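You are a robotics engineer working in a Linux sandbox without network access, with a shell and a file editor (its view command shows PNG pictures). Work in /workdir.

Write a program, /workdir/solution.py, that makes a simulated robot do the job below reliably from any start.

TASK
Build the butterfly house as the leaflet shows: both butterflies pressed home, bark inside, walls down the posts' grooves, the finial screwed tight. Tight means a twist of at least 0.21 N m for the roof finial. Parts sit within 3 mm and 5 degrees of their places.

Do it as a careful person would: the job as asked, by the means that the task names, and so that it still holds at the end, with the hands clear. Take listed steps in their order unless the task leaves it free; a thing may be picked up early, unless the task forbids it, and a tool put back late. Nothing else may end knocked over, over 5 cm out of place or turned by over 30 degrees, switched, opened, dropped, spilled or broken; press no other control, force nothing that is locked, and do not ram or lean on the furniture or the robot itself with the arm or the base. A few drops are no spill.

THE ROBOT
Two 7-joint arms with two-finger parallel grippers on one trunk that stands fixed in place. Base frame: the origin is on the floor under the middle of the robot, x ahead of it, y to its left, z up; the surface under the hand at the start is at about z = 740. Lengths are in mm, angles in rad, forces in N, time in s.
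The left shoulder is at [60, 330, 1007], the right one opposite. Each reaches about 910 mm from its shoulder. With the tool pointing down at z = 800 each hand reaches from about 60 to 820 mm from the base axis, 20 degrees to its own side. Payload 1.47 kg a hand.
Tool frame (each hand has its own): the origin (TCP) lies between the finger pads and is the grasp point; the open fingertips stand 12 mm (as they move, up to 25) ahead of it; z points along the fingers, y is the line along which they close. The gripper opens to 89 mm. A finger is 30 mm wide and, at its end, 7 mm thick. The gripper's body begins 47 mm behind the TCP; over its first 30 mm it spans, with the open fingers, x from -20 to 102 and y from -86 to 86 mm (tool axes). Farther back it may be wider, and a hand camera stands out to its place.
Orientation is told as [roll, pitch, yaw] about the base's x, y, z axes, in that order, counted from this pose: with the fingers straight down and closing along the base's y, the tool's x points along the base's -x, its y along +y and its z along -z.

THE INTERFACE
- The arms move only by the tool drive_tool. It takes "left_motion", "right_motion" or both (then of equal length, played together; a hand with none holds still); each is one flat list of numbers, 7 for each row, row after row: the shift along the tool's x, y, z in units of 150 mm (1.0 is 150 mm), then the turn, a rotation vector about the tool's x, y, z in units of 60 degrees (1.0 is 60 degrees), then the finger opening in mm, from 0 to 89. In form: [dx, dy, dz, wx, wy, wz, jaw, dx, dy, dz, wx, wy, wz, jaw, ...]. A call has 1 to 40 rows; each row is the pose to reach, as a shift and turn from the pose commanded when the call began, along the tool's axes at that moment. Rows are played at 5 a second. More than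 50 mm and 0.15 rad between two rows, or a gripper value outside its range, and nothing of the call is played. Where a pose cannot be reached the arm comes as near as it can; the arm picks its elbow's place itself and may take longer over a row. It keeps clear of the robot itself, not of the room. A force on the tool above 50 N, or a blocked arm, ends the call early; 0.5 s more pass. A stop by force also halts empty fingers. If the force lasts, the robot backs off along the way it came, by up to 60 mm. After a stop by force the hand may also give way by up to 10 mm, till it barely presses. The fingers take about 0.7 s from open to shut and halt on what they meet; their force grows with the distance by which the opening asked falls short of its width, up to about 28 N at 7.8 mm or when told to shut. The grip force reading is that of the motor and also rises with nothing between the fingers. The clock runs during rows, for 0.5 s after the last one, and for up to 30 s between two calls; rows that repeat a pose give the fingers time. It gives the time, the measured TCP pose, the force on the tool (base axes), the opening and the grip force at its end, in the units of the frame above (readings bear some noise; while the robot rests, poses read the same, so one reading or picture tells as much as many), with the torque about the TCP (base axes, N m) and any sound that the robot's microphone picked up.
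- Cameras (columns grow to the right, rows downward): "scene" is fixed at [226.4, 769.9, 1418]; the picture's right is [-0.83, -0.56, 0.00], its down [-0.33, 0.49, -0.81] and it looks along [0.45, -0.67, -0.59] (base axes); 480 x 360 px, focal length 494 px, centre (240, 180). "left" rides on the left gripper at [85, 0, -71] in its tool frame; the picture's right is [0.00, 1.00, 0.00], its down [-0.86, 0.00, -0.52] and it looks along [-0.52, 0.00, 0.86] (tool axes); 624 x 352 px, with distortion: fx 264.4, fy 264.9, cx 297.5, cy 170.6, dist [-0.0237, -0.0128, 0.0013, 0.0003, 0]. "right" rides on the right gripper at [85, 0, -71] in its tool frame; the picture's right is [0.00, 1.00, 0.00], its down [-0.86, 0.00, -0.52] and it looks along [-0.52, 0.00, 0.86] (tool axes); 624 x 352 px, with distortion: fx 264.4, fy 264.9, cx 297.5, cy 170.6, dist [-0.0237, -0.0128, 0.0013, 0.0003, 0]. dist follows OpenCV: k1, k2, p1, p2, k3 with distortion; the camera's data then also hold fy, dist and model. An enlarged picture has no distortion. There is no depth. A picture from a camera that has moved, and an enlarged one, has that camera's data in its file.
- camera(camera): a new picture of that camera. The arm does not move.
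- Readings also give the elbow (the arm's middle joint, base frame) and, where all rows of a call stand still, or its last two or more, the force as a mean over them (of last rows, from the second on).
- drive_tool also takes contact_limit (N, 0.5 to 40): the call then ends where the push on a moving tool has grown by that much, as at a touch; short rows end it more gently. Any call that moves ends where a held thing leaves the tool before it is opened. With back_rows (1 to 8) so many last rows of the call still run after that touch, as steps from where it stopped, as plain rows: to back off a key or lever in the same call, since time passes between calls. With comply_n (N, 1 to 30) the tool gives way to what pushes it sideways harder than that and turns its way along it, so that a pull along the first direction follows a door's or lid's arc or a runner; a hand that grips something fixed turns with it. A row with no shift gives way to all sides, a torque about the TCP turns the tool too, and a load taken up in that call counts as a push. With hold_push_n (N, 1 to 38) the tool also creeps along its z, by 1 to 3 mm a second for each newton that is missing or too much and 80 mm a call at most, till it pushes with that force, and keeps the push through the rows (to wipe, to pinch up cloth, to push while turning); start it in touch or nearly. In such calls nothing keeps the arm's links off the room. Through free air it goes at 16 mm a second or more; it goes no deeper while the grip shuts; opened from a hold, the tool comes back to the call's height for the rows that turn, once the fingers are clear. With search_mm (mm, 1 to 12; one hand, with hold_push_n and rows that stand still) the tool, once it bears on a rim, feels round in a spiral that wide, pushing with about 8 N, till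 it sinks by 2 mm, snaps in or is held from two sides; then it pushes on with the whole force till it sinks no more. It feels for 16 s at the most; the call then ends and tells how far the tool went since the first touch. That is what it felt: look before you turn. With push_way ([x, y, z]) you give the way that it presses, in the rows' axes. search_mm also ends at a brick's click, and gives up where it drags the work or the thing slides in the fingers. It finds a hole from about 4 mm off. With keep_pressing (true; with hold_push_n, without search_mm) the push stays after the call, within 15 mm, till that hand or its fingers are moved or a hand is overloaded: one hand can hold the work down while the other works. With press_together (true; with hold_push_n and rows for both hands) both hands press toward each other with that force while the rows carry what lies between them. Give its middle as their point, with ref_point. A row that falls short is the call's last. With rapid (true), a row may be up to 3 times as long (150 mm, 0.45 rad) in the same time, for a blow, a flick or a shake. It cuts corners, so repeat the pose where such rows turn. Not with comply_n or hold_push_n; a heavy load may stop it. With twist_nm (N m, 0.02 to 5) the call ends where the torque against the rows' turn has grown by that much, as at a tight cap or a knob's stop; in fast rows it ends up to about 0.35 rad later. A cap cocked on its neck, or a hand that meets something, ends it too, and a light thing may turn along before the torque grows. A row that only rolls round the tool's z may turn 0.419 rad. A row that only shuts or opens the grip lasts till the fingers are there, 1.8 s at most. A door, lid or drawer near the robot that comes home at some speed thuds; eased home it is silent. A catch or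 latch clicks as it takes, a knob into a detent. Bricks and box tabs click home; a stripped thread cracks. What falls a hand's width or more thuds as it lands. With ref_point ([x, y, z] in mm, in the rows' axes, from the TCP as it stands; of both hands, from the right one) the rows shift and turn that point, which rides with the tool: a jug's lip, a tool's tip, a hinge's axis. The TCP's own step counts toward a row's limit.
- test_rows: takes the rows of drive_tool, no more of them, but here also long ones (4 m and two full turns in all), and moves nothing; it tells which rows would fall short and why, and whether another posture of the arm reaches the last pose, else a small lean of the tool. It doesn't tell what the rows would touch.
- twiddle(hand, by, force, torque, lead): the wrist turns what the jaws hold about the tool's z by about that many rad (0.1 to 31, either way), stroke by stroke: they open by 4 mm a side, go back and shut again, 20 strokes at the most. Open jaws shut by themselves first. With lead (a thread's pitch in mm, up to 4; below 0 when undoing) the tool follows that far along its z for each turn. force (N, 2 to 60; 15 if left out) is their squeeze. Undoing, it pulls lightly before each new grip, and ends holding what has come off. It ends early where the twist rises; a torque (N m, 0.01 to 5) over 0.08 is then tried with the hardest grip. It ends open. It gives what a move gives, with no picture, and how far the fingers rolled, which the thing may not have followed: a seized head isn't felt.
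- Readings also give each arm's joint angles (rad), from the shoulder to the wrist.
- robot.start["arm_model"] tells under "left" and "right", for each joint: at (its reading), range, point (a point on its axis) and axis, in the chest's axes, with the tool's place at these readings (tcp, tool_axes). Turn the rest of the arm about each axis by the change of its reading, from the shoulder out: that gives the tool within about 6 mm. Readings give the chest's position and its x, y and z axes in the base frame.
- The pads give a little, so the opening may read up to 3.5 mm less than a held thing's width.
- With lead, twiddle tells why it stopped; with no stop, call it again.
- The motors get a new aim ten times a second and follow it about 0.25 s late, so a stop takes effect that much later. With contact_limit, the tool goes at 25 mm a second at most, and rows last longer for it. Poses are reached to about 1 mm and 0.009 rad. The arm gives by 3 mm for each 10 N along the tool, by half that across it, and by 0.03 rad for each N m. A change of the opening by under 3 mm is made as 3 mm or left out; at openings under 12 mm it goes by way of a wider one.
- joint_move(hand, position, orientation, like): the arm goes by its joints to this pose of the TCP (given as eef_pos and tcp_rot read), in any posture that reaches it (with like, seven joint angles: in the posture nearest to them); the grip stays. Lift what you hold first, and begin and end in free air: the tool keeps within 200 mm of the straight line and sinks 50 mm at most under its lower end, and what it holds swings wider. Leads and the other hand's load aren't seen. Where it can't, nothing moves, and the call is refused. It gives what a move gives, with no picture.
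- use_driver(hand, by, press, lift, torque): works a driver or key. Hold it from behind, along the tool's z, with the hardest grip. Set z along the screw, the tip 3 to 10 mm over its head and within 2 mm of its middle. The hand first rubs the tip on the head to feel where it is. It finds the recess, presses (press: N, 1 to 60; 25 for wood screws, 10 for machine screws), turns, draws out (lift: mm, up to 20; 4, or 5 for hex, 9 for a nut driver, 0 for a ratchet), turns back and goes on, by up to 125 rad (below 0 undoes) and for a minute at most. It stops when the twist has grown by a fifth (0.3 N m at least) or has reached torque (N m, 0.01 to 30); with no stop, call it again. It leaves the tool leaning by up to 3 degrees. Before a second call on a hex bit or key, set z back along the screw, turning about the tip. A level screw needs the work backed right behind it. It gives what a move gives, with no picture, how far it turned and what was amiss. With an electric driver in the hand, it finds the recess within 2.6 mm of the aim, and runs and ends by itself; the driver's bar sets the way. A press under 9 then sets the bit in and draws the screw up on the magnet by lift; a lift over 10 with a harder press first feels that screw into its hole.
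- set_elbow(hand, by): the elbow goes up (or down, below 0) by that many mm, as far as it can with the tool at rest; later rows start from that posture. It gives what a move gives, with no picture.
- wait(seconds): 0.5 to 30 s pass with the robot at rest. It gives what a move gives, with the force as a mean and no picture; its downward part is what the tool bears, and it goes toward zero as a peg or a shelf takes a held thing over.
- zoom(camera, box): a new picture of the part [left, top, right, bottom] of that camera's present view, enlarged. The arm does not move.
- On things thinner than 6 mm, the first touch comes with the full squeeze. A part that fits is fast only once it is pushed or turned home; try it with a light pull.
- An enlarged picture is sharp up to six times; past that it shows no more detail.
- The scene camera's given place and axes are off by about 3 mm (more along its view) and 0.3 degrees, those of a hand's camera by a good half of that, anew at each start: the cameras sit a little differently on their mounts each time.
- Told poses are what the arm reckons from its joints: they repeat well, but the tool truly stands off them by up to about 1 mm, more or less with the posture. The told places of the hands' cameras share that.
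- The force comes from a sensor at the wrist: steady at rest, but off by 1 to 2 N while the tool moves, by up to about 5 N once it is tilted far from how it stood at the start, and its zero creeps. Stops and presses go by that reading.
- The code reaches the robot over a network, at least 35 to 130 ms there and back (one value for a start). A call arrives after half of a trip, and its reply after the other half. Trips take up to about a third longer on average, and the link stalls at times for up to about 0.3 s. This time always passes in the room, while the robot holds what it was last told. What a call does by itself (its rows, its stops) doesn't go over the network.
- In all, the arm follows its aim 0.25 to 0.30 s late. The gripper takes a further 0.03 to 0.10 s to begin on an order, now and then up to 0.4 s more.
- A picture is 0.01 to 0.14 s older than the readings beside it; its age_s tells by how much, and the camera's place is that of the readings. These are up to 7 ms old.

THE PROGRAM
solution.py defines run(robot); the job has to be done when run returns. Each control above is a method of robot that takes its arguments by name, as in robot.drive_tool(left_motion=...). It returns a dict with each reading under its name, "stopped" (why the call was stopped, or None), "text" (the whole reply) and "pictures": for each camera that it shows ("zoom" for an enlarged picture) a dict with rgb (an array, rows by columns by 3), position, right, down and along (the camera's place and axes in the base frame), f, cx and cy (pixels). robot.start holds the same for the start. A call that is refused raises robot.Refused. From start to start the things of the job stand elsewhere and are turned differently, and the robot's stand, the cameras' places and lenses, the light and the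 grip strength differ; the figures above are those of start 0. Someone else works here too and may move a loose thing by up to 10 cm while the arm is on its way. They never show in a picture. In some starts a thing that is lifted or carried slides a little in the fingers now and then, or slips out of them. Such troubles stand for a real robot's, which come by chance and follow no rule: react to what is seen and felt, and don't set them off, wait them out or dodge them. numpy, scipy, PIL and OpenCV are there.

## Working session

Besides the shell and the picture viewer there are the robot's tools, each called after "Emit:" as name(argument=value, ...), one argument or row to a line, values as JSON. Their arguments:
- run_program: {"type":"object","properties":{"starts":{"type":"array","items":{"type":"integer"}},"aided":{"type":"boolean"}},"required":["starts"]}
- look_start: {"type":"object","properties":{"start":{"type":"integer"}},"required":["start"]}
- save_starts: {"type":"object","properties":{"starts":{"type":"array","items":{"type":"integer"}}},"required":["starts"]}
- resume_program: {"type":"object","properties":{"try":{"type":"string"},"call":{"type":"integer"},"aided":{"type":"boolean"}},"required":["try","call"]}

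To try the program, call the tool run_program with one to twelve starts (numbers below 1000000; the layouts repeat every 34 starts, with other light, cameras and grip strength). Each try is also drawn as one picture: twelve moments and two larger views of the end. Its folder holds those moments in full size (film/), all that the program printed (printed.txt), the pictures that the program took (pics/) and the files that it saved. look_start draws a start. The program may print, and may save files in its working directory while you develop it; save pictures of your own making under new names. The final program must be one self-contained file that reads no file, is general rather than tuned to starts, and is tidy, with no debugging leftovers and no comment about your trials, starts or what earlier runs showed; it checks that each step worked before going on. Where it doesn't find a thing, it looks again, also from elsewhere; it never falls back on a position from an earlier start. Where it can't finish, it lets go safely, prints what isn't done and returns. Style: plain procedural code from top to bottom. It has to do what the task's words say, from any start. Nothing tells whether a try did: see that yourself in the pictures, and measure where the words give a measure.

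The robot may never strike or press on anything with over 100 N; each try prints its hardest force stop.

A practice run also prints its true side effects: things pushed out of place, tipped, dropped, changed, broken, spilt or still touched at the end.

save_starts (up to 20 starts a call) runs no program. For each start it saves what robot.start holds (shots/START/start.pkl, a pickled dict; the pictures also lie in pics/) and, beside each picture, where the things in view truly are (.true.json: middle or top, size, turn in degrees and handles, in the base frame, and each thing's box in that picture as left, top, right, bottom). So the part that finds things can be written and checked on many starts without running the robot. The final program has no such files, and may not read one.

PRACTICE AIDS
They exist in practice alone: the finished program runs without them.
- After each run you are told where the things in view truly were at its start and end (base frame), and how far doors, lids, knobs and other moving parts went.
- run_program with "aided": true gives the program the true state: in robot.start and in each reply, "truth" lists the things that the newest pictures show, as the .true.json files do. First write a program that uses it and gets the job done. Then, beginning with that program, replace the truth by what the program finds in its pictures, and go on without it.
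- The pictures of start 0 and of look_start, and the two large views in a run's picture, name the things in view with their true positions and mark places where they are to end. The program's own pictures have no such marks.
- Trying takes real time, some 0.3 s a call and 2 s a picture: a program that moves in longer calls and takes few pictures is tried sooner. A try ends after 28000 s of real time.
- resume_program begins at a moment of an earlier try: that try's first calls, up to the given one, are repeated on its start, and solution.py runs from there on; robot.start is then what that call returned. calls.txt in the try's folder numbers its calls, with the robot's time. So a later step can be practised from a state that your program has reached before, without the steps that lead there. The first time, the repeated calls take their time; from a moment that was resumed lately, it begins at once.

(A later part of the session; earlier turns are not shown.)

```bash
cd /workdir && cat src/g_hands.py
```

```text
# ---------------------------------------------------------------- taking and leaving a part

# Where a hand looks from at the rod, as the part that it holds will hide it; along the tool's axes.
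PEEKS = {"roof": ((0, 140, 5), (0, -140, 5)), "finial": ((0, 0, -15),)}
ROD_END = list(itertools.product((-25, 25), (-25, 25), (205, 250)))
GIVE = 0.3


def refit_held(thing, views):
    """Fits the pose of a part in the fingers, in which it may have slid, swung or spun. Tells whether it is there."""
    U, known = tool(thing["held"]), blockers(thing)
    axes, pads = np.kron(np.eye(2), U[:3, :3]), at(U, (0, 0, 12))
    down = U[2, 1] * U[:3, 1] - Z
    best = None
    tries = [(1, 0, 0, 0)] + [(4, slide, 0, 0) for slide in (0, 9, 18)] + [(4, 0, swung, 0) for swung in (15, -15, 32, -32)]
    tries += [(4, 0, 0, spun) for spun in (7, -7, 14, -14, 21, -21, 28, -28) if thing["kind"] == "floor"]
    for wider, slide, swung, spun in tries:
        if best is None or best["match"] < (0.65 if swung or spun else 0.8 if slide else 0.9):
            errors = axes @ np.diag([1.5 * wider, 1, 1.5 * wider, 0.7 * DEG, 2 * wider * DEG, 1.5 * DEG])
            T = shifted(turned(U @ thing["grip"] @ yawed(spun), swung * DEG * U[:3, 1], pads), slide * down)
            fit = fit_edges(SHAPES[thing["kind"]], T, errors, views, known, pads, 2)
            best = fit if best is None or fit["match"] > best["match"] + 0.02 and fit["length"] > best["length"] / 2 else best
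    if best["match"] > 0.45:
        thing["grip"] = inv(U) @ best["pose"]
    return best["match"] > 0.45


def trim(hand, goal, point):
    """Steers the tool until a point that it carries is where it would be with the tool at this pose."""
    for _ in range(3):
        steer(hand, goal, speed=25, contact_limit=6)
        rest()
        if norm((at(tool(hand), point) - at(goal, point))[:2]) < 0.5:
            break


def holds(hand, width):
    return abs(float(reading(hand, "finger_gap")) - width) < 3.5


def check_grip(thing):
    if not holds(thing["held"], thing["grasp"]["width"]):
        lose(thing)
        raise Trouble(f"the {thing['kind']} slipped out of the fingers")


def check_base(base, views):
    """Notes anew the pose of what a part goes into; where these views do not show it, the other hand looks."""
    if not refit(base, views):
        check_ahead(views[0]["hand"], [base])


def look_closely(thing, hand):
    """Notes a part's pose anew, and that of what it sits in, from a hand that is near it."""
    kind, base = thing["kind"], thing["base"]
    views = close_views(hand, kind, thing["pose"])
    if base:
        refit(base, views[:1] + [zoom(hand, at(base["pose"], SHAPES[base["kind"]]["corners"][:8]), 1.1)])
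    elif not at_rest(thing)[1] and sees(OTHER[hand], thing["pose"][:3, 3]):
        views = close_views(OTHER[hand], kind, thing["pose"])[:1] + views
    if not refit(thing, views):
        lose(thing)
        raise Trouble(f"the {kind} is not where it was")
    return views


def grip(thing, way, watched):
    """Looks at a part from close by and grips it. Tells whether it was still where the plan had it."""
    hand, grasp, kind = way["hand"], way["grasp"], thing["kind"]
    park(OTHER[hand], (watched + thing["pose"][:3, 3]) / 2)
    set_gap(hand, grasp["open"])
    travel(hand, way["postures"][1])
    views = look_closely(thing, hand)
    rivals = twins(kind, thing["pose"]) if kind not in BIG else []
    if len(rivals) > 1:
        fits = [fit_edges(SHAPES[kind], T, doubt(1, 1, 1), views, blockers(thing), searches=1) for T in rivals]
        if best_fit(fits)["match"] > fits[0]["match"] + 0.04:
            seat_in(thing, thing["base"], best_fit(fits)["pose"])
            return False
    T = alike(kind, thing["pose"], way["pose"])
    there, back, _ = path = tool_path(grasp, T, way["place"]["sunk"] + RISE)
    distance, angle = apart(back, tool(hand))
    if distance > 15 or angle > 12 or room_for(grasp, path, obstacles(thing, *members(thing))) < -1.2:
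        return False
    steer(hand, back, speed=60)
    rest()
    arrived = steer(hand, there, contact_limit=5)
    if arrived or apart(tool(hand), there)[0] < 2.5:
        set_gap(hand, 0)
    if NOW["gap"][hand] or not holds(hand, grasp["width"]):
        set_gap(hand, grasp["open"])
        glide(hand, back)
        thing["failed"] += ((hand, grasp["number"]),)
        raise Trouble(f"the fingers did not get hold of the {kind}")
    thing.update(held=hand, grip=inv(tool(hand)) @ T, grasp=grasp, base=None)
    return True


def take(thing, way, watched):
    """Grips a part and lifts it clear. Tells whether it was still where the plan had it."""
    if not grip(thing, way, watched):
        return False
    glide(way["hand"], shifted(NOW["aim"][way["hand"]], (way["place"]["sunk"] + RISE) * Z), speed=60)
    check_grip(thing)
    return True


def watch(hand, points):
    """Takes a free hand to where its camera sees these points best, across the other camera's line of sight."""
    middle, known = points.mean(0), blockers(load(OTHER[hand])) + arm_blockers(OTHER[hand])
    across = unit(at(tool(OTHER[hand]), CAMERA[:3, 3]) - middle)

    def merit(T):
        eye = at(T, CAMERA[:3, 3])
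        return (1 - hidden(points, eye, known).mean()) * min(1, 1.3 * norm(np.cross(unit(eye - middle), across)))

    stands = [facing((x, SIDE[hand] * y, 1120), middle) for x, y in ((420, 490), (640, 380), (330, 260), (680, 170), (500, 100))]
    now = merit(tool(hand)) * (unit(middle - tool(hand)[:3, 3]) @ (tool(hand) @ CAMERA)[:3, 2] > 0.92)
    for T in sorted(stands, key=merit, reverse=True):
        if now > 0.7 or merit(T) < now + 0.15:
            break
        if clearance(placed(T, riders(hand)), obstacles() + arm_things(OTHER[hand]), 60.0) > 50:
            with contextlib.suppress(Trouble):
                go_to(hand, T)
                break


def side_view(hand, base, points):
    """A view of a seat from the other hand, its camera's place set right by what the seat is in."""
    view = zoom(hand, points, 1.3)
    fit = fit_edges(model_of(base), base["pose"], doubt(2.5, 0.25, 0.25), [view], blockers(base, *members(base)), points.mean(0), 2)
    if fit["match"] < 0.5 or fit["length"] < 200:
        return []
    from_base = view["from base"] @ fit["pose"] @ inv(base["pose"])
    return [dict(view, eye=inv(from_base)[:3, 3], **{"from base": from_base})]


def line_up(thing, way):
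    """Brings a held part right over its seat, by sight. Returns the seat's pose."""
    hand, kind, base, sunk = way["hand"], thing["kind"], way["place"]["base"], way["place"]["sunk"]
    for _ in range(4):
        rest()
        check_grip(thing)
        now = tool(hand) @ thing["grip"]
        foot = foot_of(kind, now)
        joint = np.r_[foot, foot - (20 * Z if not base else (now - base["pose"] @ way["seat"])[2, 3] * Z - (sunk - 5) * Z)]
        views = [zoom(hand, np.r_[joint, at(now, SHAPES[kind]["corners"])], 1.15)]
        if base:
            if SHAPES[kind]["size"] > 100:
                views.append(zoom(hand, joint, 1.4))
            if kind not in PEEKS:
                check_base(base, views + [zoom(hand, at(base["pose"], SHAPES[base["kind"]]["corners"][:8]), 1.1)])
            watch(OTHER[hand], np.r_[foot, foot + 15 * Z, foot - 9 * Z])
            views += [dict(view, stand=views[0]["stand"]) for view in side_view(OTHER[hand], base, joint)]
        if not refit_held(thing, views):
            raise Trouble(f"the {kind} does not sit in the fingers as it should")
        now = tool(hand) @ thing["grip"]
        T = alike(kind, origin(base) @ way["seat"], now)
        hover = shifted(T, (sunk + 10) * Z)
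        distance, angle = apart(hover, now)
        path = tool_path(held_grasp(thing), shifted(T, way["drop"] * Z), sunk + RISE - way["drop"])
        if distance > RISE + 30 or angle > 25 or room_for(held_grasp(thing), path, obstacles()) < (-2.5 if base else -5):
            raise Trouble(f"the {kind} has to be brought to its place anew")
        if distance < 4 and angle < 2:
            return T
        steer(hand, hover @ inv(thing["grip"]), speed=25, contact_limit=6)
        if not base:
            return T
    raise Trouble(f"the {kind} could not be lined up")


def press(hand, force, rows=5):
    """Pushes straight down with a force."""
    play(hand, [NOW["aim"][hand]] * rows, hold_push_n=force, push_way=(-tool(hand)[2, :3]).tolist())


def push_felt(hand):
    rest()
    return reading(hand, "ft_force")[2]


def likeliest_offset(touches):
    """Where a seat most likely is, from where a part has met its rim: near the seat it sits lower, on its chamfer."""
    grid = np.mgrid[-4:4.1:0.25, -4:4.1:0.25].reshape(2, -1).T
    misfit = (norm(grid) / 1.5) ** 2
    if len(touches):
        off = norm(grid[:, None] - touches[:, :2])
        misfit += (touches[:, 2] + (2.4 - off).clip(0)).var(1) * len(touches) / 0.09 + 8 * np.exp(-(off / 0.8) ** 2).sum(1)
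    return grid[misfit.argmin()]


def lower(thing, way, T):
    """Lowers a held part into its seat; where it meets the rim, it tries again a little to the side."""
    hand, sunk, drop = way["hand"], way["place"]["sunk"], way["drop"]
    unloaded = push_felt(hand)

    def move(height, aside, **options):
        return steer(hand, shifted(T, (*aside, height)) @ inv(thing["grip"]), **options)

    def offset():
        return (tool(hand) @ thing["grip"] - T)[:3, 3]

    if not sunk:
        move(-6, (0, 0), speed=10, contact_limit=3)
    else:
        touches, rim = [], sunk
        inside = sunk - (2.5 if thing["kind"] == "finial" else 5)
        for _ in range(8):
            aside = likeliest_offset(np.array(touches))
            trim(hand, shifted(T, (*aside, rim + 3)) @ inv(thing["grip"]), thing["grip"][:3, 3])
            move(sunk - 7, aside, speed=6, contact_limit=3)
            check_grip(thing)
            if offset()[2] > inside:
                press(hand, 6)
            if offset()[2] < inside:
                break
            touches.append(offset() - (0, 0, GIVE * (reading(hand, "ft_force")[2] - unloaded) / 3))
            rim = max(sunk, offset()[2])
            move(rim + 3, offset()[:2], speed=25)
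        else:
            return False
        if thing["kind"] == "finial":
            return True
        if offset()[2] > drop + 12:
            move(drop + 6, offset()[:2], contact_limit=5)
        move(drop or -1.5, offset()[:2], speed=8, contact_limit=4)
        for _ in range(3):
            if offset()[2] > drop + 3:
                press(hand, 8)
    check_grip(thing)
    push = push_felt(hand) - unloaded
    if push > 4:
        glide(hand, shifted(NOW["aim"][hand], GIVE * (push - 2) * Z))
    return offset()[2] < drop + (40 if drop else 6)


def let_go(thing, base, T):
    """Opens the fingers, draws them back and looks where the part has come to rest."""
    hand, kind = thing["held"], thing["kind"]
    height = (tool(hand) @ thing["grip"] - T)[2, 3]
    set_gap(hand, thing["grasp"]["open"])
    seat_in(thing, base, T)
    glide(hand, NOW["aim"][hand] @ pose((0, 0, -BACK_OFF)), speed=80)
    if kind in WALLS and base and base["kind"] == "floor":
        views = close_views(hand, kind, T)
        refit(base, views)
        fits = [fit_edges(SHAPES[kind], shifted(thing["pose"], k * height * Z), doubt(0.7, 0.3, 0.5, 5), views, blockers(thing),
                          searches=2) for k in (0, 0.5, 1)]
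        fit = max(fits, key=lambda fit: fit["match"] + 0.05 * (fit is fits[0]))
        if fit["match"] < 0.4:
            lose(thing)
            raise Trouble(f"the {kind} is not in its grooves")
        seat_in(thing, base, fit["pose"])
    elif not is_fixed(thing):
        look_closely(thing, hand)


def carry(thing, way):
    """Carries a held part to a place and lowers it. Returns its pose there."""
    hand, kind, base, height = way["hand"], thing["kind"], way["place"]["base"], way["place"]["sunk"] + RISE
    hover = shifted(origin(base) @ way["seat"], height * Z) @ inv(thing["grip"])
    peeks = PEEKS.get(kind) if base else None
    arms = np.concatenate([follow(hand, way["postures"][2:], hover @ pose(peek)) for peek in peeks or [(0, 0, 0)]])
    if not np.isfinite(arms).any():
        raise Trouble(f"the {kind} cannot be brought there as it is held")
    travel(hand, arms[np.nan_to_num(strain(arms) + arms[:, 0] * 0, nan=np.inf, posinf=99).argmin()])
    if peeks:
        check_base(base, [zoom(hand, at(base["pose"], corners), 1.2) for corners in (model_of(base)["corners"], ROD_END)])
        steer(hand, shifted(base["pose"] @ way["seat"], height * Z) @ inv(thing["grip"]), speed=80)
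    T = line_up(thing, way)
    NOW["heard"] = ""
    if not lower(thing, way, T):
        steer(hand, shifted(T, height * Z) @ inv(thing["grip"]), speed=60)
        raise Trouble(f"the {kind} would not go in")
    return T


def put_down(thing):
    """Lowers a held part on to a free spot of the table, however it hangs, and lets go."""
    hand = thing["held"]
    start, others = tool(hand), obstacles() + arm_things(OTHER[hand])
    height = start[2, 3] - lowest(hand) + TABLE + 20
    poses = np.array([pose((x, y, height), start[:3, :3]) for x in range(470, 760, 25) for y in range(-450, 451, 25)])
    balls = placed(poses, riders(hand)[::3])
    merit = clearance(balls, others, 70.0, -np.inf) - norm(poses[:, :3, 3] - start[:3, 3]) / 10 - 99 * (balls[..., 0].min(1) < 380)
    for T in poses[np.argsort(-merit)[:40:4]]:
        with contextlib.suppress(Trouble):
            go_to(hand, T)
            break
    steer(hand, shifted(tool(hand), (TABLE - 25 - lowest(hand)) * Z), speed=15, contact_limit=4)
    set_gap(hand, thing["grasp"]["open"])
    lose(thing)
    glide(hand, NOW["aim"][hand] @ pose((0, 0, -BACK_OFF)), speed=60)


def push_home(thing, home, top, force):
    """Pushes on a part's top with the shut fingertips, until it snaps in or the force is reached.

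    Returns how far the part then stands above its home."""
    finger = dict(tool=pose((0, 0, top + tip_reach(0)), DOWN), width=0, open=0, cost=0, number=None)
    seat, above = inv(thing["pose"]) @ home, max(0, (thing["pose"] - home)[2, 3])
    ways = [way_at(thing, dict(poses=[home @ yawed(turn)], base=None, sunk=above + 10, drops=(0,)), hand, finger)
            for turn in range(0, 360, 30) for hand in HANDS]
    way = min(filter(None, ways), default=None,
              key=lambda way: way["cost"] + norm(way["postures"][2] - reading(way["hand"], "joint angles")))
    if way is None:
        raise Trouble(f"no hand can press on the {thing['kind']}")
    hand, floor = way["hand"], thing["base"]
    seat = inv(floor["pose"]) @ way["pose"] @ finger["tool"]
    park(OTHER[hand], home[:3, 3])
    set_gap(hand, 0)
    travel(hand, way["postures"][2])
    check_base(floor, [zoom(hand, at(floor["pose"], SHAPES["floor"]["corners"][:8]), 1.1)])
    there = floor["pose"] @ seat
    steer(hand, shifted(there, (above + 12) * Z), contact_limit=5)
    unloaded, NOW["heard"] = push_felt(hand), ""
    steer(hand, shifted(there, -4 * Z), speed=12, contact_limit=3)
    for _ in range(24):
        snapped = "snap" in NOW["heard"]
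        if push_felt(hand) - unloaded > force - 5:
            break
        glide(hand, shifted(NOW["aim"][hand], -2 * Z))
        if snapped:
            break
    above = (tool(hand) - there)[2, 3]
    steer(hand, shifted(there, (max(0, above) + BACK_OFF) * Z), speed=80)
    return above
```

```bash
cd /workdir && cat src/h_build.py
```

```text
# ---------------------------------------------------------------- the job

PITCH = 1.0
THREAD = 6.0
TIGHT = 0.24
TORQUES = (0.3, 0.35, 0.4)


def open_seats(step, floor):
    return [seat for seat in step if not any(t["done"] and norm((t["seat"] - seat[1])[:3, 3]) < 8 for t in members(floor))]


def is_over(thing, seat, floor):
    """Whether a part is in this seat of the floor, though it may still have to be sent home."""
    kind, middle = thing["kind"], SHAPES[thing["kind"]]["middle"]
    if thing["base"] is not floor or kind != seat[0]:
        return False
    home = alike(kind, seat[1], thing["seat"])
    x, y, z = at(thing["seat"], middle) - at(home, middle)
    aside, above = (5, 125) if kind in WALLS else {"finial": (5, 14), "roof": (4, 4.5)}.get(kind, (2.5, 4.5))
    return np.hypot(x, y) < aside and z < above and apart(home, thing["seat"])[1] < (8 if kind == "finial" else 4)


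def note_done(thing, seat, floor):
    seat_in(thing, floor, floor["pose"] @ alike(seat[0], seat[1], inv(floor["pose"]) @ thing["pose"]))
    thing["done"] = True


def next_route(seats, floor):
    """The part to move next, its seat and its route. Parts that can go straight to a seat come first, and the far posts."""
    held = [t for t in NOW["things"] if t["held"]]
    if all(seat[0] == "post" for seat in seats):
        seats = sorted(seats, key=lambda seat: -sum(norm((t["pose"] - floor["pose"] @ seat[1])[:3, 3])
                                                    for t in things_of("post") if not t["done"] and t["pose"] is not None))
    for effort in range(3):
        for seat in seats:
            routes = [(thing, seat, route(thing, goal_for(seat, floor), effort)) for thing in held or things_of(seat[0])
                      if thing["kind"] == seat[0] and not thing["done"] and thing["pose"] is not None
                      and is_free(thing, floor["pose"] @ seat[1], floor)]
            routes = [r for r in routes if r[2]]
            if routes:
                return min(routes, key=lambda r: sum(map(cost, r[2])))
    return None


def in_the_way(floor, T):
    """The small parts that lie where the floor would."""
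    return [t for t in obstacles(floor) if t["kind"] in SMALL and t["base"] is None
            and clearance(placed(t["pose"], part_balls(t["kind"])), [dict(floor, pose=T)], 20.0, -np.inf) < 14]


def move_aside(thing, reserved):
    """The best move that puts a part out of the way, if it can be so that it is ready for its last move."""
    last = [(hand, grasp) for hand in HANDS for grasp in grasps(thing["kind"]) if will_do(thing["kind"], grasp)]
    places = standing_places(thing, reserved)
    ready = [place for place in places if any(way_at(thing, place, *hold) for hold in last)]
    return min(moves_to(thing, ready) or moves_to(thing, places + lying_places(thing, reserved)), key=cost, default=None)


def rehearse(floor, T):
    """Plans the job with the floor at this pose. Returns how many seats would stay open, and the moves that lay it there."""
    saved, moves, missed = [dict(t) for t in NOW["things"]], [], 0
    for thing in in_the_way(floor, T) + [floor] if T is not floor["pose"] else ():
        if thing is floor:
            ranked = sorted(moves_to(floor, [spot("floor", T, None, 0)]), key=cost)
            move = next((move for move in ranked[:2] if can_carry(floor, *move)), None)
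        else:
            move = move_aside(thing, dict(floor, pose=T))
        if move is None:
            missed = np.inf
            break
        moves.append((thing, *move))
        seat_in(thing, move[1]["place"]["base"], move[1]["pose"])
    for step in STEPS if not missed else ():
        while found := next_route(open_seats(step, floor), floor):
            set_pose(found[0], T @ found[1][1])
            note_done(*found[:2], floor)
            missed += 0.4 * (found[2][0][1] is ANYWHERE)
        missed += len(open_seats(step, floor))
    for thing, state in zip(NOW["things"], saved):
        thing.update(state)
    return missed, moves


def floor_spots(floor):
    """Spots for the floor, those first at which both hands can work well."""
    outline = np.array([(x, y, 12, 0) for x in range(-72, 73, 9) for y in range(-132, 67, 9)
                        if abs(x) == 72 or y in (-132, 66) or x % 36 == (y + 105) % 36 == 0], float)
    grid = np.array(list(itertools.product(range(490, 620, 10), range(-200, 221, 15), range(-180, 180, 10))))
    poses = np.array([yawed(yaw, (x, y, TABLE)) for x, y, yaw in grid])
    balls, others = placed(poses, outline), obstacles(floor, *members(floor))
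    room = clearance(balls, [t for t in others if t["kind"] not in SMALL], 70.0, -np.inf)
    costs = np.abs(grid[:, 0] - 530) / 25 + np.abs(np.abs(grid[:, 2]) - 90) / 20 + 60 / room.clip(1) \
        + norm(poses[:, :3, 3] - floor["pose"][:3, 3]) / 150 + norm(poses[:, :3, 0] - floor["pose"][:3, 0]) / 3
    for thing in others:
        if thing["kind"] in SMALL:
            costs += 1.5 * (clearance(balls, [thing], 20.0, -np.inf) < 15)
    costs[(room < 10) | (balls[..., 0].min(1) < 410)] = np.inf
    while np.isfinite(costs.min()):
        best = poses[costs.argmin()]
        yield best
        costs[(norm(poses[:, :3, 3] - best[:3, 3]) < 35) & (poses[:, :3, 0] @ best[:3, 0] > 0.93)] = np.inf


def site_floor(floor):
    """Lays the floor where the hands can reach all of the house."""
    missed, moves = rehearse(floor, floor["pose"])
    best = (missed + 0.5 * (floor["pose"][0, 3] > 595 and "site" not in NOW), moves)
    for T in itertools.islice(floor_spots(floor), 12):
        if best[0] > 0 and not things_of("roof")[0]["done"]:
            best = min(best, rehearse(floor, T), key=lambda option: option[0])
    for thing, pick, drop in best[1]:
        if not take(thing, pick, drop["pose"][:3, 3]):
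            return
        let_go(thing, drop["place"]["base"], carry(thing, drop))
        if apart(thing["pose"], drop["pose"])[0] > 12:
            return
    if not all(best):
        NOW["site"] = floor["pose"]


def hold_down(hand, floor):
    """Holds the house still for the other hand, by pressing on its roof from the side with the shut fingertips."""
    others = obstacles() + arm_things(OTHER[hand]) + [dict(kind="whirl", pose=tool(OTHER[hand]))]
    ways = []
    for face, skew, lean, roll in itertools.product(range(0, 360, 90), (-30, 0, 30), (75, 85), (0, 90, 270)):
        T = floor["pose"] @ yawed(face) @ leaning((-56, 0, 206), skew, lean, roll) @ pose((0, 0, -tip_reach(0)))
        path = [T, T @ pose((0, 0, -BACK_OFF)), shifted(T, -14 * Z)]
        room = clearance(placed(np.array(path[:2]), gripper_balls(0)), others, 10.0).min()
        arm = reach(hand, path, others) if room > 2 else None
        if arm:
            ways.append((arm[1] + abs(skew) / 30 + 6 / room + norm(arm[0][1] - reading(hand, "joint angles")) / 3, path, arm[0]))
    if not ways:
        raise Trouble("the house cannot be held")
    _, (T, back, _), arm = min(ways, key=lambda way: way[0])
    set_gap(hand, 0)
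    travel(hand, arm[1])
    steer(hand, T, contact_limit=5)
    steer(hand, shifted(T, -22 * Z), speed=10, contact_limit=3)
    play(hand, [NOW["aim"][hand]] * 10, hold_push_n=14, push_way=(-tool(hand)[2, :3]).tolist(), keep_pressing=True)
    return T, back


def turn_finial(thing, by, torque):
    """Turns the finial down the rod, stroke by stroke. Tells whether it met resistance."""
    hand = thing["held"]
    reply = order("twiddle", hand=hand, by=by, lead=PITCH, force=15, torque=torque)
    NOW["aim"][hand], NOW["gap"][hand] = tool(hand), thing["grasp"]["open"]
    thing["sunk"] += reply["fingers rolled"] / (2 * np.pi) * PITCH
    return bool(reply["stopped"])


def twist_taken(thing):
    """The twist that the finial takes from the hardest grip."""
    hand, twists = thing["held"], [0]
    start = NOW["aim"][hand]
    rest()
    slack = reading(hand, "moment")[2]
    set_gap(hand, 0)
    for turn in (4, 8, 12) if holds(hand, thing["grasp"]["width"]) else ():
        play(hand, [start @ yawed(turn)])
        twists.append(reading(hand, "moment")[2] - slack)
    set_gap(hand, thing["grasp"]["open"])
    glide(hand, start)
    return max(twists)


def screw_on(thing, floor, home):
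    """Screws the gripped finial tight and lets go. Its first turns centre the house, which is then held still."""
    helper, way_back = OTHER[thing["held"]], ()
    if thing["sunk"] < 1:
        turn_finial(thing, 12, TORQUES[0])
    with contextlib.suppress(Trouble):
        way_back = hold_down(helper, floor)
    for torque in TORQUES:
        while thing["sunk"] < THREAD + 3 and not turn_finial(thing, 14, torque):
            pass
        thing["done"] = thing["sunk"] > THREAD - 2.5 and twist_taken(thing) > TIGHT
        if thing["done"]:
            break
    for T in way_back:
        steer(helper, T, speed=60)
    let_go(thing, floor, home)
    if not thing["done"]:
        thing["sunk"] = min(thing["sunk"], THREAD)
        raise Trouble("the finial is not tight")


def send_home(thing, seat, floor):
    """Presses a part that is in its seat all the way down."""
    kind, home = thing["kind"], floor["pose"] @ alike(seat[0], seat[1], thing["seat"])
    if kind == "finial":
        way = cheapest(way_at(thing, present_spot(thing), hand, grasp)
                       for hand in HANDS for grasp in grasps(kind) if will_do(kind, grasp))
        if way is None or not grip(thing, way, home[:3, 3]):
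            raise Trouble("the finial could not be gripped on its rod")
        screw_on(thing, floor, floor["pose"] @ seat[1])
    elif kind in BUTTERFLIES:
        if push_home(thing, home, 55.5, 44) > 1.5 and "snap" not in NOW["heard"]:
            raise Trouble(f"the {kind} did not snap in")
    elif kind in WALLS and (thing["pose"] - home)[2, 3] > 2.5:
        if push_home(thing, home, 149, 15) > 2.5:
            raise Trouble(f"the {kind} sticks in its grooves")
    note_done(thing, seat, floor)


def make_move(seats, floor):
    """Takes one part one move nearer to its seat."""
    for thing, seat in itertools.product(members(floor), seats):
        if not thing["done"] and is_over(thing, seat, floor):
            return send_home(thing, seat, floor)
    found = next_route(seats, floor)
    if found is None:
        NOW.pop("site")
        for thing in NOW["things"]:
            thing["failed"] = ()
        raise Trouble("no part can be brought to its seat")
    thing, seat, ((pick, drop), *later) = found
    if thing["held"]:
        park(OTHER[thing["held"]], drop["pose"][:3, 3])
    elif not take(thing, pick, drop["pose"][:3, 3] + drop["place"]["sunk"] * Z):
        return
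    if drop is ANYWHERE:
        return put_down(thing)
    T = carry(thing, drop)
    if not later and thing["kind"] == "finial":
        thing["sunk"] = 0
        return screw_on(thing, floor, T)
    thing["done"] = not later and thing["kind"] in BUTTERFLIES and "snap" in NOW["heard"]
    let_go(thing, drop["place"]["base"], T)


def work_on(seats, floor, troubles):
    """Makes the next move, after clearing up what the last troubles have left."""
    for thing in filter(None, map(load, HANDS)):
        check_grip(thing)
        thing["pose"] = tool(thing["held"]) @ thing["grip"]
        if not lost():
            thing["failed"] += ((thing["held"], thing["grasp"]["number"]),)
    if (troubles or lost()) and not look_for_lost() and any(t["kind"] in ("floor", *(s[0] for s in seats)) for t in lost()):
        raise Trouble("not found: " + ", ".join(t["kind"] for t in lost()))
    sited = "site" in NOW and apart(NOW["site"], floor["pose"])[0] < 15
    for thing in filter(None, map(load, HANDS)):
        if "site" not in NOW or troubles > 3:
            return put_down(thing)
    if sited or any(map(load, HANDS)):
        make_move(seats, floor)
    else:
        site_floor(floor)


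def build():
    """Works through the leaflet, for as long as it gets on."""
    floor, troubles, idle, most = things_of("floor")[0], 0, 0, 0
    while idle < 16 and (seats := next(filter(None, (open_seats(step, floor) for step in STEPS)), None)):
        try:
            work_on(seats, floor, troubles)
            troubles = 0
        except Trouble as trouble:
            print(f"{trouble}; trying again")
            troubles += 1
        done = sum(t["done"] for t in NOW["things"])
        idle, most = (idle + 1) * (done <= most), max(done, most)


def begin(robot):
    NOW.clear()
    NOW.update(robot=robot, read=dict(robot.start), things=[], heard="", wood={}, gauged=set(), **{"at rest": True})
    NOW.update(aim={hand: tool(hand) for hand in HANDS}, gap=dict.fromkeys(HANDS, 89), mount=dict.fromkeys(HANDS, np.zeros(3)))
    add_thing("leaflet", pose((LEAFLET, 0, TABLE)))
    add_thing("floor")
    for kind, stock in STOCK.items():
        rack = add_thing(kind)
        for part, (_, seat) in zip(stock, SEATS[kind]):
            add_thing(part, None, rack, seat)
    for kind in ("roof", *BUTTERFLIES, "cup", "finial"):
        add_thing(kind)


def run(robot):
    begin(robot)
    build()
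    for hand in HANDS:
        with contextlib.suppress(Trouble):
            if load(hand):
                put_down(load(hand))
            rise(hand)
            park(hand)
    missing = [seat[0] for step in STEPS for seat in open_seats(step, things_of("floor")[0])]
    print("Not done: " + ", ".join(missing) if missing else "The butterfly house is built.")
```

```bash
cd /workdir && cat dev.py make.py edit.py brief.sh seg.sh show.sh smoke.py; ls runs runs/022* | head -80
```

```text
import sys,os,json,time
sys.path.insert(0,'/workdir')
import glob as _g
for _f in sorted(_g.glob(os.environ.get('SRC','/workdir/src')+'/*.py')): exec(compile(open(_f).read(),_f,'exec'))
from ortho import load as load_pic
from mont import mont
np.set_printoptions(precision=2,suppress=True,linewidth=170)
def V(f,corr=(0,0,0)):
    c=load_pic(f);return make_view(c,tuple(np.round(c['position']/3)),corr)
def draw(view,items,blockers=[],scale=1,im=None):
    im=cv2.resize(view['rgb'][...,::-1],None,fx=scale,fy=scale,interpolation=cv2.INTER_CUBIC) if im is None else im
    for model,T in items:
        p,px,n,l=visible_edges(model,T,view,blockers+view['blockers'],most=900)
        if not len(p): continue
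        w,s=edge_peaks(view,px,n,7);ok=(s*np.exp(-.5*(w/1.2)**2)).max(1)>.3
        for q,o in zip(px,ok): cv2.circle(im,tuple(np.rint(((q+.5)*scale-.5)*8).astype(int)),5,(0,255,0) if o else (255,0,255),-1,cv2.LINE_AA,3)
    return im
def ypr(T):
    return np.r_[T[:3,3],Rotation.from_matrix(T[:3,:3]).as_euler('ZYX')/DEG]
import pickle
SURV=[0,4,5,6,9,17,22,27,32]
def survey_data(s):
    vs,tr=pickle.load(open(f'/workdir/runs/011_start{s}/views.pkl','rb'))
    for v in vs:
        v['smooth']=cv2.GaussianBlur(v['rgb'].astype(np.float32),(0,0),0.7);v['blockers']=[(gripper_solids(round(v['gap']))[:-3],v['tool'],1.5)]
    return vs,tr
def remount(v,corr):
    C=shifted(inv(v['from base']),inv(v['from base'])[:3,:3]@corr);return dict(v,eye=C[:3,3],**{'from base':inv(C)})
KIND={'butterfly house floor':'floor','grooved corner post':'post','plain back wall':'back wall','one-slot side wall':'side wall','three-slot front wall':'front wall','bark strip':'bark','butterfly house roof':'roof','copper nectar cup':'cup','roof finial':'finial','orange stem butterfly':'orange butterfly','blue stem butterfly':'blue butterfly'}
def true_pose(t):
    k=KIND[t['name']];c=np.array(t['centre'])
    mid={'floor':(0,-33,122),'post':(0,0,80.5),'bark':(0,0,62.5),'roof':(0,0,34.5),'cup':(0,0,14),'finial':(0,0,20)}.get(k,(0,0,74.5) if 'wall' in k else (0,2,29.5))
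    R=rot(Z*(t['yaw']+(90 if k=='bark' else 0))*DEG)
    if 'butterfly' in k or t['tilt']>30: R=R@rot(X*t['tilt']*DEG)
    T=pose(c,R)@pose(-np.array(mid))
    if k in('floor','roof','cup') and t['tilt']==0 and abs(T[2,3]-740)<1.1: T[2,3]=740
    return k,T
@functools.cache
def tiles_of(s):
    vs,tr=survey_data(s);o={}
    for h in HANDS:
        c=mount_error([v for v in vs if v['hand']==h and v['tag']=='cal'][0])
        o[h]=[remount(v,c) for v in vs if v['hand']==h and v['tag'] in('full','tile','cal')]
    return o,[true_pose(t) for t in tr]
def ortho_m(views,T,ru,rv,s=3,g=10):
    a=np.arange(ru[0],ru[1],1/s);b=np.arange(rv[1],rv[0],-1/s)
    P=at(T,np.stack(np.broadcast_arrays(a[None],b[:,None],0.),-1));im=np.zeros(P.shape[:2]+(3,),np.uint8)
    for v in sorted(views,key=lambda v:v['f']):
        px=project(v,P)[0];ok=in_picture(v,px);im[ok]=cv2.remap(v['rgb'][...,::-1],px.astype(np.float32),None,cv2.INTER_CUBIC)[ok]
    ov=im.copy()
    for x in range(int(np.ceil(ru[0]/g))*g,int(ru[1]),g):
        i=int(round((x-ru[0])*s));cv2.line(ov,(i,0),(i,len(b)),(255,255,0),1)
        if x%(2*g)==0: cv2.putText(im,str(x),(i+1,10),0,.33,(0,0,255),1)
    for y in range(int(np.ceil(rv[0]/g))*g,int(rv[1]),g):
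        i=int(round((rv[1]-y)*s));cv2.line(ov,(0,i),(len(a),i),(255,255,0),1);cv2.putText(im,str(y),(0,i-1),0,.33,(0,0,255),1)
    return cv2.addWeighted(im,.75,ov,.25,0)
def true_racks(tr):
    W=[T for k,T in tr if 'wall' in k];P=[T for k,T in tr if k=='post'];B=sorted([T for k,T in tr if k=='bark'],key=lambda T:-T[1,3]);o={}
    F=[T for k,T in tr if k=='front wall'][0];Bk=[T for k,T in tr if k=='back wall'][0];d=(Bk-F)[:3,3]
    c=np.mean([T[:3,3] for T in W],0);o['wall rack']=yawed(np.arctan2(d[1],d[0])/DEG-np.arctan2(100,-104)/DEG,(*c[:2],740))
    P=sorted(P,key=lambda T:T[1,3]);d=(P[-1]-P[0])[:3,3];c=np.mean([T[:3,3] for T in P],0);o['post rack']=yawed(np.arctan2(d[1],d[0])/DEG,(*c[:2],740))
    d=(B[1]-B[0])[:3,3];o['bark rack']=yawed(np.arctan2(d[1],d[0])/DEG,(*B[0][:2,3],740))@pose((91,0,0))
    return o
ALL=("leaflet","floor","wall rack","bark rack","post rack","roof","side wall","side wall","back wall","front wall","post","post","post","post","bark","bark","orange butterfly","blue butterfly","cup","finial")
def versus(thing,tr):
    "distance of the middle and angle to the nearest true pose"
    k=thing['kind'];c=[T for j,T in tr if j==k]
    if not c or thing['pose'] is None: return (0,0)
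    m=SHAPES[k]['middle'];T=thing['pose'];U=min(c,key=lambda U:norm(at(U,m)-at(T,m)))
    n={'roof':4,'cup':72,'bark':2,'post rack':2,'wall rack':2}.get(k,2 if 'wall' in k else 1)
    return norm(at(U,m)-at(T,m)),(min(apart(U,T@yawed(360*i/n))[1] for i in range(n)) if k!='finial' else abs(np.arccos(T[2,2])-np.arccos(U[2,2]))/DEG)
def world(tr):
    "things from a truth list"
    NOW['things']=[];tr=[true_pose(t) for t in tr if t['name'] in KIND];R={}
    for k,T in true_racks(tr).items(): R[k]=add_thing(k);R[k]['pose']=T@pose((0,2.5,0)) if k=='wall rack' else T
    add_thing('leaflet',pose((868,0,740)))
    for k,T in tr:
        t=add_thing(k);seat_in(t,R.get('wall rack' if k in WALLS else k+' rack'),T)
LOGF=[None]
def log(*a):
    if LOGF[0] is None: LOGF[0]=open('log.txt','w')
    print('%6.1f'%NOW['read']['t'],*a,file=LOGF[0],flush=True)
def start_no(): return int(os.path.basename(os.getcwd()).split('start')[1]) if 'start' in os.getcwd() else int(os.environ.get('START',0))
def status(h):
    r=NOW['read'];return f"{h[0]} at {ypr(tool(h))[:3].round(1)} gap {r[h+'_finger_gap']} f {r[h+'_ft_force']} m {r[h+'_moment']}"
STD=('t','text','pictures','truth','stopped','chest position','chest axes')
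TRUTH={};COUNT=[0]
def spy(pictures=True):
    "log calls and fits; save overlays"
    g=globals();_order=g['order'];_fit=g['fit_edges']
    def order(control,**a):
        r=_order(control,**a);COUNT[0]+=1
        if r.get('truth'): TRUTH['now']=r['truth']
        if control!='zoom':
            h=a.get('hand') or ('left' if 'left_motion' in a else 'right' if 'right_motion' in a else TRUTH.get('hand','left'));TRUTH['hand']=h
            ex={k:v for k,v in r.items() if k not in STD and not k.startswith(('left_','right_','stopped')) and 'joints allow' not in k}
            log('#%d'%COUNT[0],control[:5],{k:v for k,v in a.items() if 'motion' not in k and k not in('hand','position','orientation','like','push_way')} or '',status(h),(r.get('stopped') or '').split(':')[-1][:45],ex or '')
        return r
    def fit_edges(model,T0,errors,views,blockers,about=None,searches=1):
        f=_fit(model,T0,errors,views,blockers,about,searches);who=sys._getframe(1);name=who.f_code.co_name
        if name=='<listcomp>' or name=='<genexpr>': who=sys._getframe(2);name=who.f_code.co_name
        if name=='fit_anew': who=sys._getframe(2);name=who.f_code.co_name
        if name in('refit','refit_held','is_gone','side_view','let_go'):
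            th=who.f_locals.get('thing') or who.f_locals['base'];k=th['kind'];tr=[true_pose(t) for t in TRUTH.get('now',[]) if KIND.get(t['name'])==k];d=''
            if tr:
                m=SHAPES[k]['middle'];U=min((T for _,T in tr),key=lambda U:norm(at(U,m)-at(f['pose'],m)));d='vs truth %s'%(at(f['pose'],m)-at(U,m)).round(1)
            n=COUNT[0];log('   FIT',name,k,'m%.2f'%f['match'],'len%d'%f['length'],'moved %.1f mm %.1f deg'%apart(T0,f['pose']),ypr(f['pose']).round(1),'err',error_at(f,f['pose'][:3,3]).round(2),d)
            if pictures:
                os.makedirs('fits',exist_ok=True)
                pickle.dump(dict(kind=k,T0=T0,fit=f,errors=errors,about=about,views=[{a:b for a,b in v.items() if a not in('smooth','shares','blockers')}|dict(bl=[(b[1],len(b[0])) for b in v['blockers']]) for v in views],things=[(t['kind'],t['pose'] if not t['held'] else tool(t['held'])@t['grip'],t is th,t['base'] is th) for t in NOW['things']]),open(f'fits/{n:04d}_{name}_{k.replace(" ","")}.pkl','wb'))
                cv2.imwrite(f'fits/{n:04d}_{name}_{k.replace(" ","")}.jpg',np.vstack([draw(v,[(model,f['pose'])],blockers) for v in views]),[1,85])
        return f
    g['order']=order;g['fit_edges']=fit_edges
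def gauge():
    for h in HANDS:
        set_gap(h,89);e=mount_error(take_view(h,(130,200,470,352)));log('mount',h,e)
        if e is not None: NOW['mount'][h]=e

def sheet(run,names,cols=2,out='tmp/a.png',scale=1):
    "names: 'prefix:index' of overlay strips"
    ims=[]
    for n in names:
        n,_,i=n.partition(':');f=sorted(_g.glob(f'/workdir/runs/{run}/fits/*{n}*.jpg'))[0];im=cv2.imread(f);k=im.shape[0]//350
        ims+=[im[350*j:350*j+350] for j in ([int(c) for c in i] if i else range(k)) if j<k]
    ims+=[ims[0]*0]*(-len(ims)%cols)
    im=np.vstack([np.hstack(ims[i:i+cols]) for i in range(0,len(ims),cols)]);cv2.imwrite('/workdir/'+out,cv2.resize(im,None,fx=scale,fy=scale,interpolation=cv2.INTER_AREA))
def rec(run,name):
    "a saved fit: kind, T0, fit, views, things"
    r=pickle.load(open(sorted(_g.glob(f'/workdir/runs/{run}/fits/*{name}*.pkl'))[0],'rb'))
    for v in r['views']:
        v['smooth']=cv2.GaussianBlur(v['rgb'].astype(np.float32),(0,0),0.7);v['blockers']=[(gripper_solids(round(v['gap']))[:-3],v['tool'],1.5)]+[(gripper_solids(40),T,2.) for T,n in v['bl'][1:2]]
    r['known']=[(SHAPES[k]['solids'],T,1.) for k,T,me,member in r['things'] if T is not None and not me and not member and k!='leaflet'];return r
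def shrink(v,point,most=6):
    k=most/(v['f']/norm(point-v['eye']))
    if k>=1: return v
    w,h=int(624*k),int(350*k);k=w/624;rgb=cv2.resize(v['rgb'],None,fx=k,fy=k,interpolation=cv2.INTER_AREA)
    return dict(v,rgb=rgb,smooth=cv2.GaussianBlur(rgb.astype(np.float32),(0,0),0.7),f=v['f']*k,centre=(v['centre']+.5)*k-.5)
def narrate():
    "log the main events"
    g=globals()
    def wrap(name,before=None,after=None):
        f=g[name]
        def w(*a,**k):
            if before: log(*before(*a))
            try: r=f(*a,**k)
            except Trouble as e:
                if name=='work_on': log('TROUBLE',e)
                raise
            if after: log(*after(r,*a))
            return r
        g[name]=w
    wrap('work_on');wrap('put_down',lambda t:('NOTE put down',t['kind']));wrap('push_home',None,lambda r,t,*a:('PUSHED',t['kind'],round(r,1),NOW['heard']));wrap('note_done',None,None)
    wrap('travel',None,lambda r,h,q:('   travelled, posture off %.2f'%np.abs(reading(h,'joint angles')-q).max(),));wrap('settle_in',None,lambda r,t,T:('NOTE found',t['kind'],ypr(T).round(),t['base'] and t['base']['kind'],'vs truth %.1f mm %.1f deg'%versus(t,[true_pose(x) for x in TRUTH.get('now',[]) if x['name'] in KIND])))
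    wrap('take',lambda t,w,x:('MOVE',t['kind'],w['hand'],w['grasp']['lean'],w['grasp']['width'],ypr(t['pose']).round()),lambda r,*a:('took',) if r else('NOTE not taken',))
    wrap('lower',None,lambda r,t,w,T:('LEFT',r,((tool(w['hand'])@t['grip'])-T)[:3,3].round(1),w['place']['base'] and w['place']['base']['kind'],'drop',w['drop']))
    wrap('let_go',None,lambda r,t,b,T:true_seats('') or ('SEAT',ypr(t['seat'] if b else t['pose']).round(1)) if t['pose'] is not None else('NOT SEEN',))
    wrap('rehearse',None,lambda r,f,T:('NOTE rehearse',ypr(T)[[0,1,3]].round(),r[0],[m[0]['kind'] for m in r[1]]))
    wrap('twist_taken',None,lambda r,h:('TWIDDLE twist %.3f'%r,));wrap('hold_down',lambda h,f:('NOTE hold down',h),lambda r,*a:('NOTE held',))
    wrap('lose',lambda t:('NOTE lost',t['kind']))
    _fw=g['find_way']
    def find_way(*a):
        r=_fw(*a)
        if r is None: pickle.dump(a,open(f'noway{start_no()}_{COUNT[0]}.pkl','wb'));log('NOTE no way',a[0],ypr(forward(a[0],a[1])[7]).round(),ypr(forward(a[0],a[2])[7]).round())
        return r
    g['find_way']=find_way
def built(start,P,upto=7):
    "the world of a layout with the house built on a floor at P"
    from truths import truth
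    world(truth(start%34));fl=things_of('floor')[0];fl['pose']=P;NOW['site']=P
    for step in STEPS[:upto]:
        for x in step:
            t=[t for t in things_of(x[0]) if not t['done']][0];set_pose(t,P@x[1]);note_done(t,x,fl)
    return fl
SEEN={}
def true_seats(tag):
    "log how far the parts in the house truly are from their seats"
    tr=[(t,*true_pose(t)) for t in TRUTH.get('now',[]) if t['name'] in KIND];F=[T for t,k,T in tr if k=='floor']
    if not F: return
    o=[]
    for i,(k,S,_) in enumerate(x for step in STEPS for x in step):
        m=(0,0,36) if k in BUTTERFLIES else SHAPES[k]['middle']
        c=[(at(inv(F[0]),t['centre'])-at(S,(0,2,29.5) if k in BUTTERFLIES else m),t['tilt']) for t,j,T in tr if j==k]
        if c:
            d,tilt=min(c,key=lambda c:norm(c[0]))
            if norm(d)<25: SEEN[i]=(k,d.round(1).tolist(),tilt,round(NOW['read']['t']))
            if 2.2<norm(d)<25 or norm(d)<25 and tilt>2: o.append(SEEN[i][:3])
    if o: log('TRUE',tag,o)
def verdict():
    for c in ('scene','left','right'): order('camera',camera=c);true_seats('end')
    log('VERDICT seen',len(SEEN),'of 15; off:',[v for v in SEEN.values() if norm(np.array(v[1]))>2.2 or v[2]>2])
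"make.py: the final file. make.py dev: the same with logging (a frozen copy of src)"
import sys,glob,shutil,os,time
if len(sys.argv)>1:
    d='/workdir/tmp/frozen%d'%time.time();shutil.copytree('/workdir/src',d)
    open('/workdir/solution.py','w').write("""import sys,os; sys.path.insert(0,'/workdir'); os.environ['SRC']='%s'
import dev as D
def run(robot):
    if 'left' not in robot.start.get('pictures',{}): robot.start['pictures']=D.pickle.load(open('/workdir/shots/%%d/start.pkl'%%(D.start_no()%%34),'rb'))['pictures']
    D.spy();D.narrate();D.run(robot);D.verdict();D.log('NOTE end',[t['kind'] for t in D.NOW['things'] if not t['done']][5:])
"""%d)
else: open('/workdir/solution.py','w').write(''.join(open(f).read() for f in sorted(glob.glob('/workdir/src/*.py'))))
def sub(f,*pairs):
    s=open('/workdir/src/'+f).read()
    for a,b in zip(pairs[::2],pairs[1::2]):
        assert s.count(a)==1,(f,a,s.count(a));s=s.replace(a,b)
    open('/workdir/src/'+f,'w').write(s)
#!/bin/bash
# brief.sh RUNPREFIX : troubles and verdicts
for d in runs/$1_start*; do echo "== $d $(tail -1 $d/log.txt | cut -c1-60)"; grep -E "TROUBLE|VERDICT|TWIDDLE|put down|thud|crack" $d/log.txt | sed -E "s/ f \[.*m \[[^]]*\]//; s/TROUBLE //; s/ +/ /g" | cut -c1-${2:-170} | head -${3:-14}; done
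#!/bin/bash
sed -E 's/ m \[[^]]*\]//; s/the force on the tool changed by as much as/STOP/; s/\{.contact_limit.: ([0-9])\}/c\1/; s/ err \[[^]]*\]//; s/ +/ /g' runs/$1/log.txt | awk -v a=$2 -v b=$3 '$1>=a && $1<=b' | cut -c1-${4:-150}
#!/bin/bash
# show.sh run  : the main events
grep -E "MOVE|TRUE|VERDICT|PUSHED|TWIDDLE|LEFT|TROUBLE|NO ROUTE|NOT SEEN|SEAT|heard|NOTE" runs/$1/log.txt | sed -E "s/ f \[.*m \[[^]]*\]//" | cut -c1-${2:-130}
"runs the job against the kinematic stand-in with fits that always agree"
import dev,mock,os,sys,runpy,numpy as np,time,pickle
from truths import truth
dev.fit_edges=lambda m,T0,e,v,b,about=None,searches=1: dict(pose=T0,match=.9,errors=e,about=T0[:3,3],length=999)
dev.holds=lambda h,w: dev.NOW['gap'][h]==0
dev.look_for_lost=lambda:True
dev.screw_on=lambda t,f,h:(t.update(done=True),dev.let_go(t,f,h))
def pd(t):
    dev.log('NOTE put down',t['kind']);dev.set_gap(t['held'],89);p=next(dev.table_spots(t,dev.resting(t['kind'],*dev.RESTS.get(t['kind'],[(0,0)])[0]),dev.obstacles(t),1));dev.seat_in(t,None,p['poses'][0])
dev.put_down=pd
os.chdir('/workdir/tmp');dev.spy(False);dev.narrate()
for n in sys.argv[1:] or ['0']:
    os.environ['START']=n;dev.LOGF[0]=open(f'smoke{n}.txt','w');t=time.time();dev.begin(mock.Robot(int(n)));dev.world(truth(int(n)))
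    if os.environ.get('SITED'): dev.NOW['things']=pickle.load(open(f'sited{n}.pkl','rb'));dev.NOW['site']=dev.things_of('floor')[0]['pose']
    dev.build();print(n,'%.0fs'%(time.time()-t),'sim %.0f'%dev.NOW['read']['t'],[t['kind'] for t in dev.NOW['things'] if not t['done'] and t['kind'] not in('leaflet','floor',*dev.SEATS)],flush=True)
runs:
002_start1
004_start9
005_start9
006_start0
007_start0
008_start0
009_start0
009_start1
009_start2
009_start3
009_start4
009_start5
010_start1
011_start0
011_start17
011_start22
011_start27
011_start32
011_start4
011_start5
011_start6
011_start9
012_start0
013_start0
014_start0
014_start3
015_start0
015_start3
016_start0
016_start2
016_start4
016_start5
017_start0
017_start1
017_start2
017_start3
018_start0
019_start11
019_start2
019_start3
019_start32
019_start4
019_start5
019_start8
019_start9
020_start0
021_start0
022_start1
022_start10
022_start12
022_start13
022_start14
022_start15
022_start6
022_start7

runs/022_start1:
calls.txt
film
film.png
fits
log.txt
pics
printed.txt
solution.py

runs/022_start10:
calls.txt
film
film.png
fits
log.txt
pics
printed.txt
solution.py

runs/022_start12:
calls.txt
film
```

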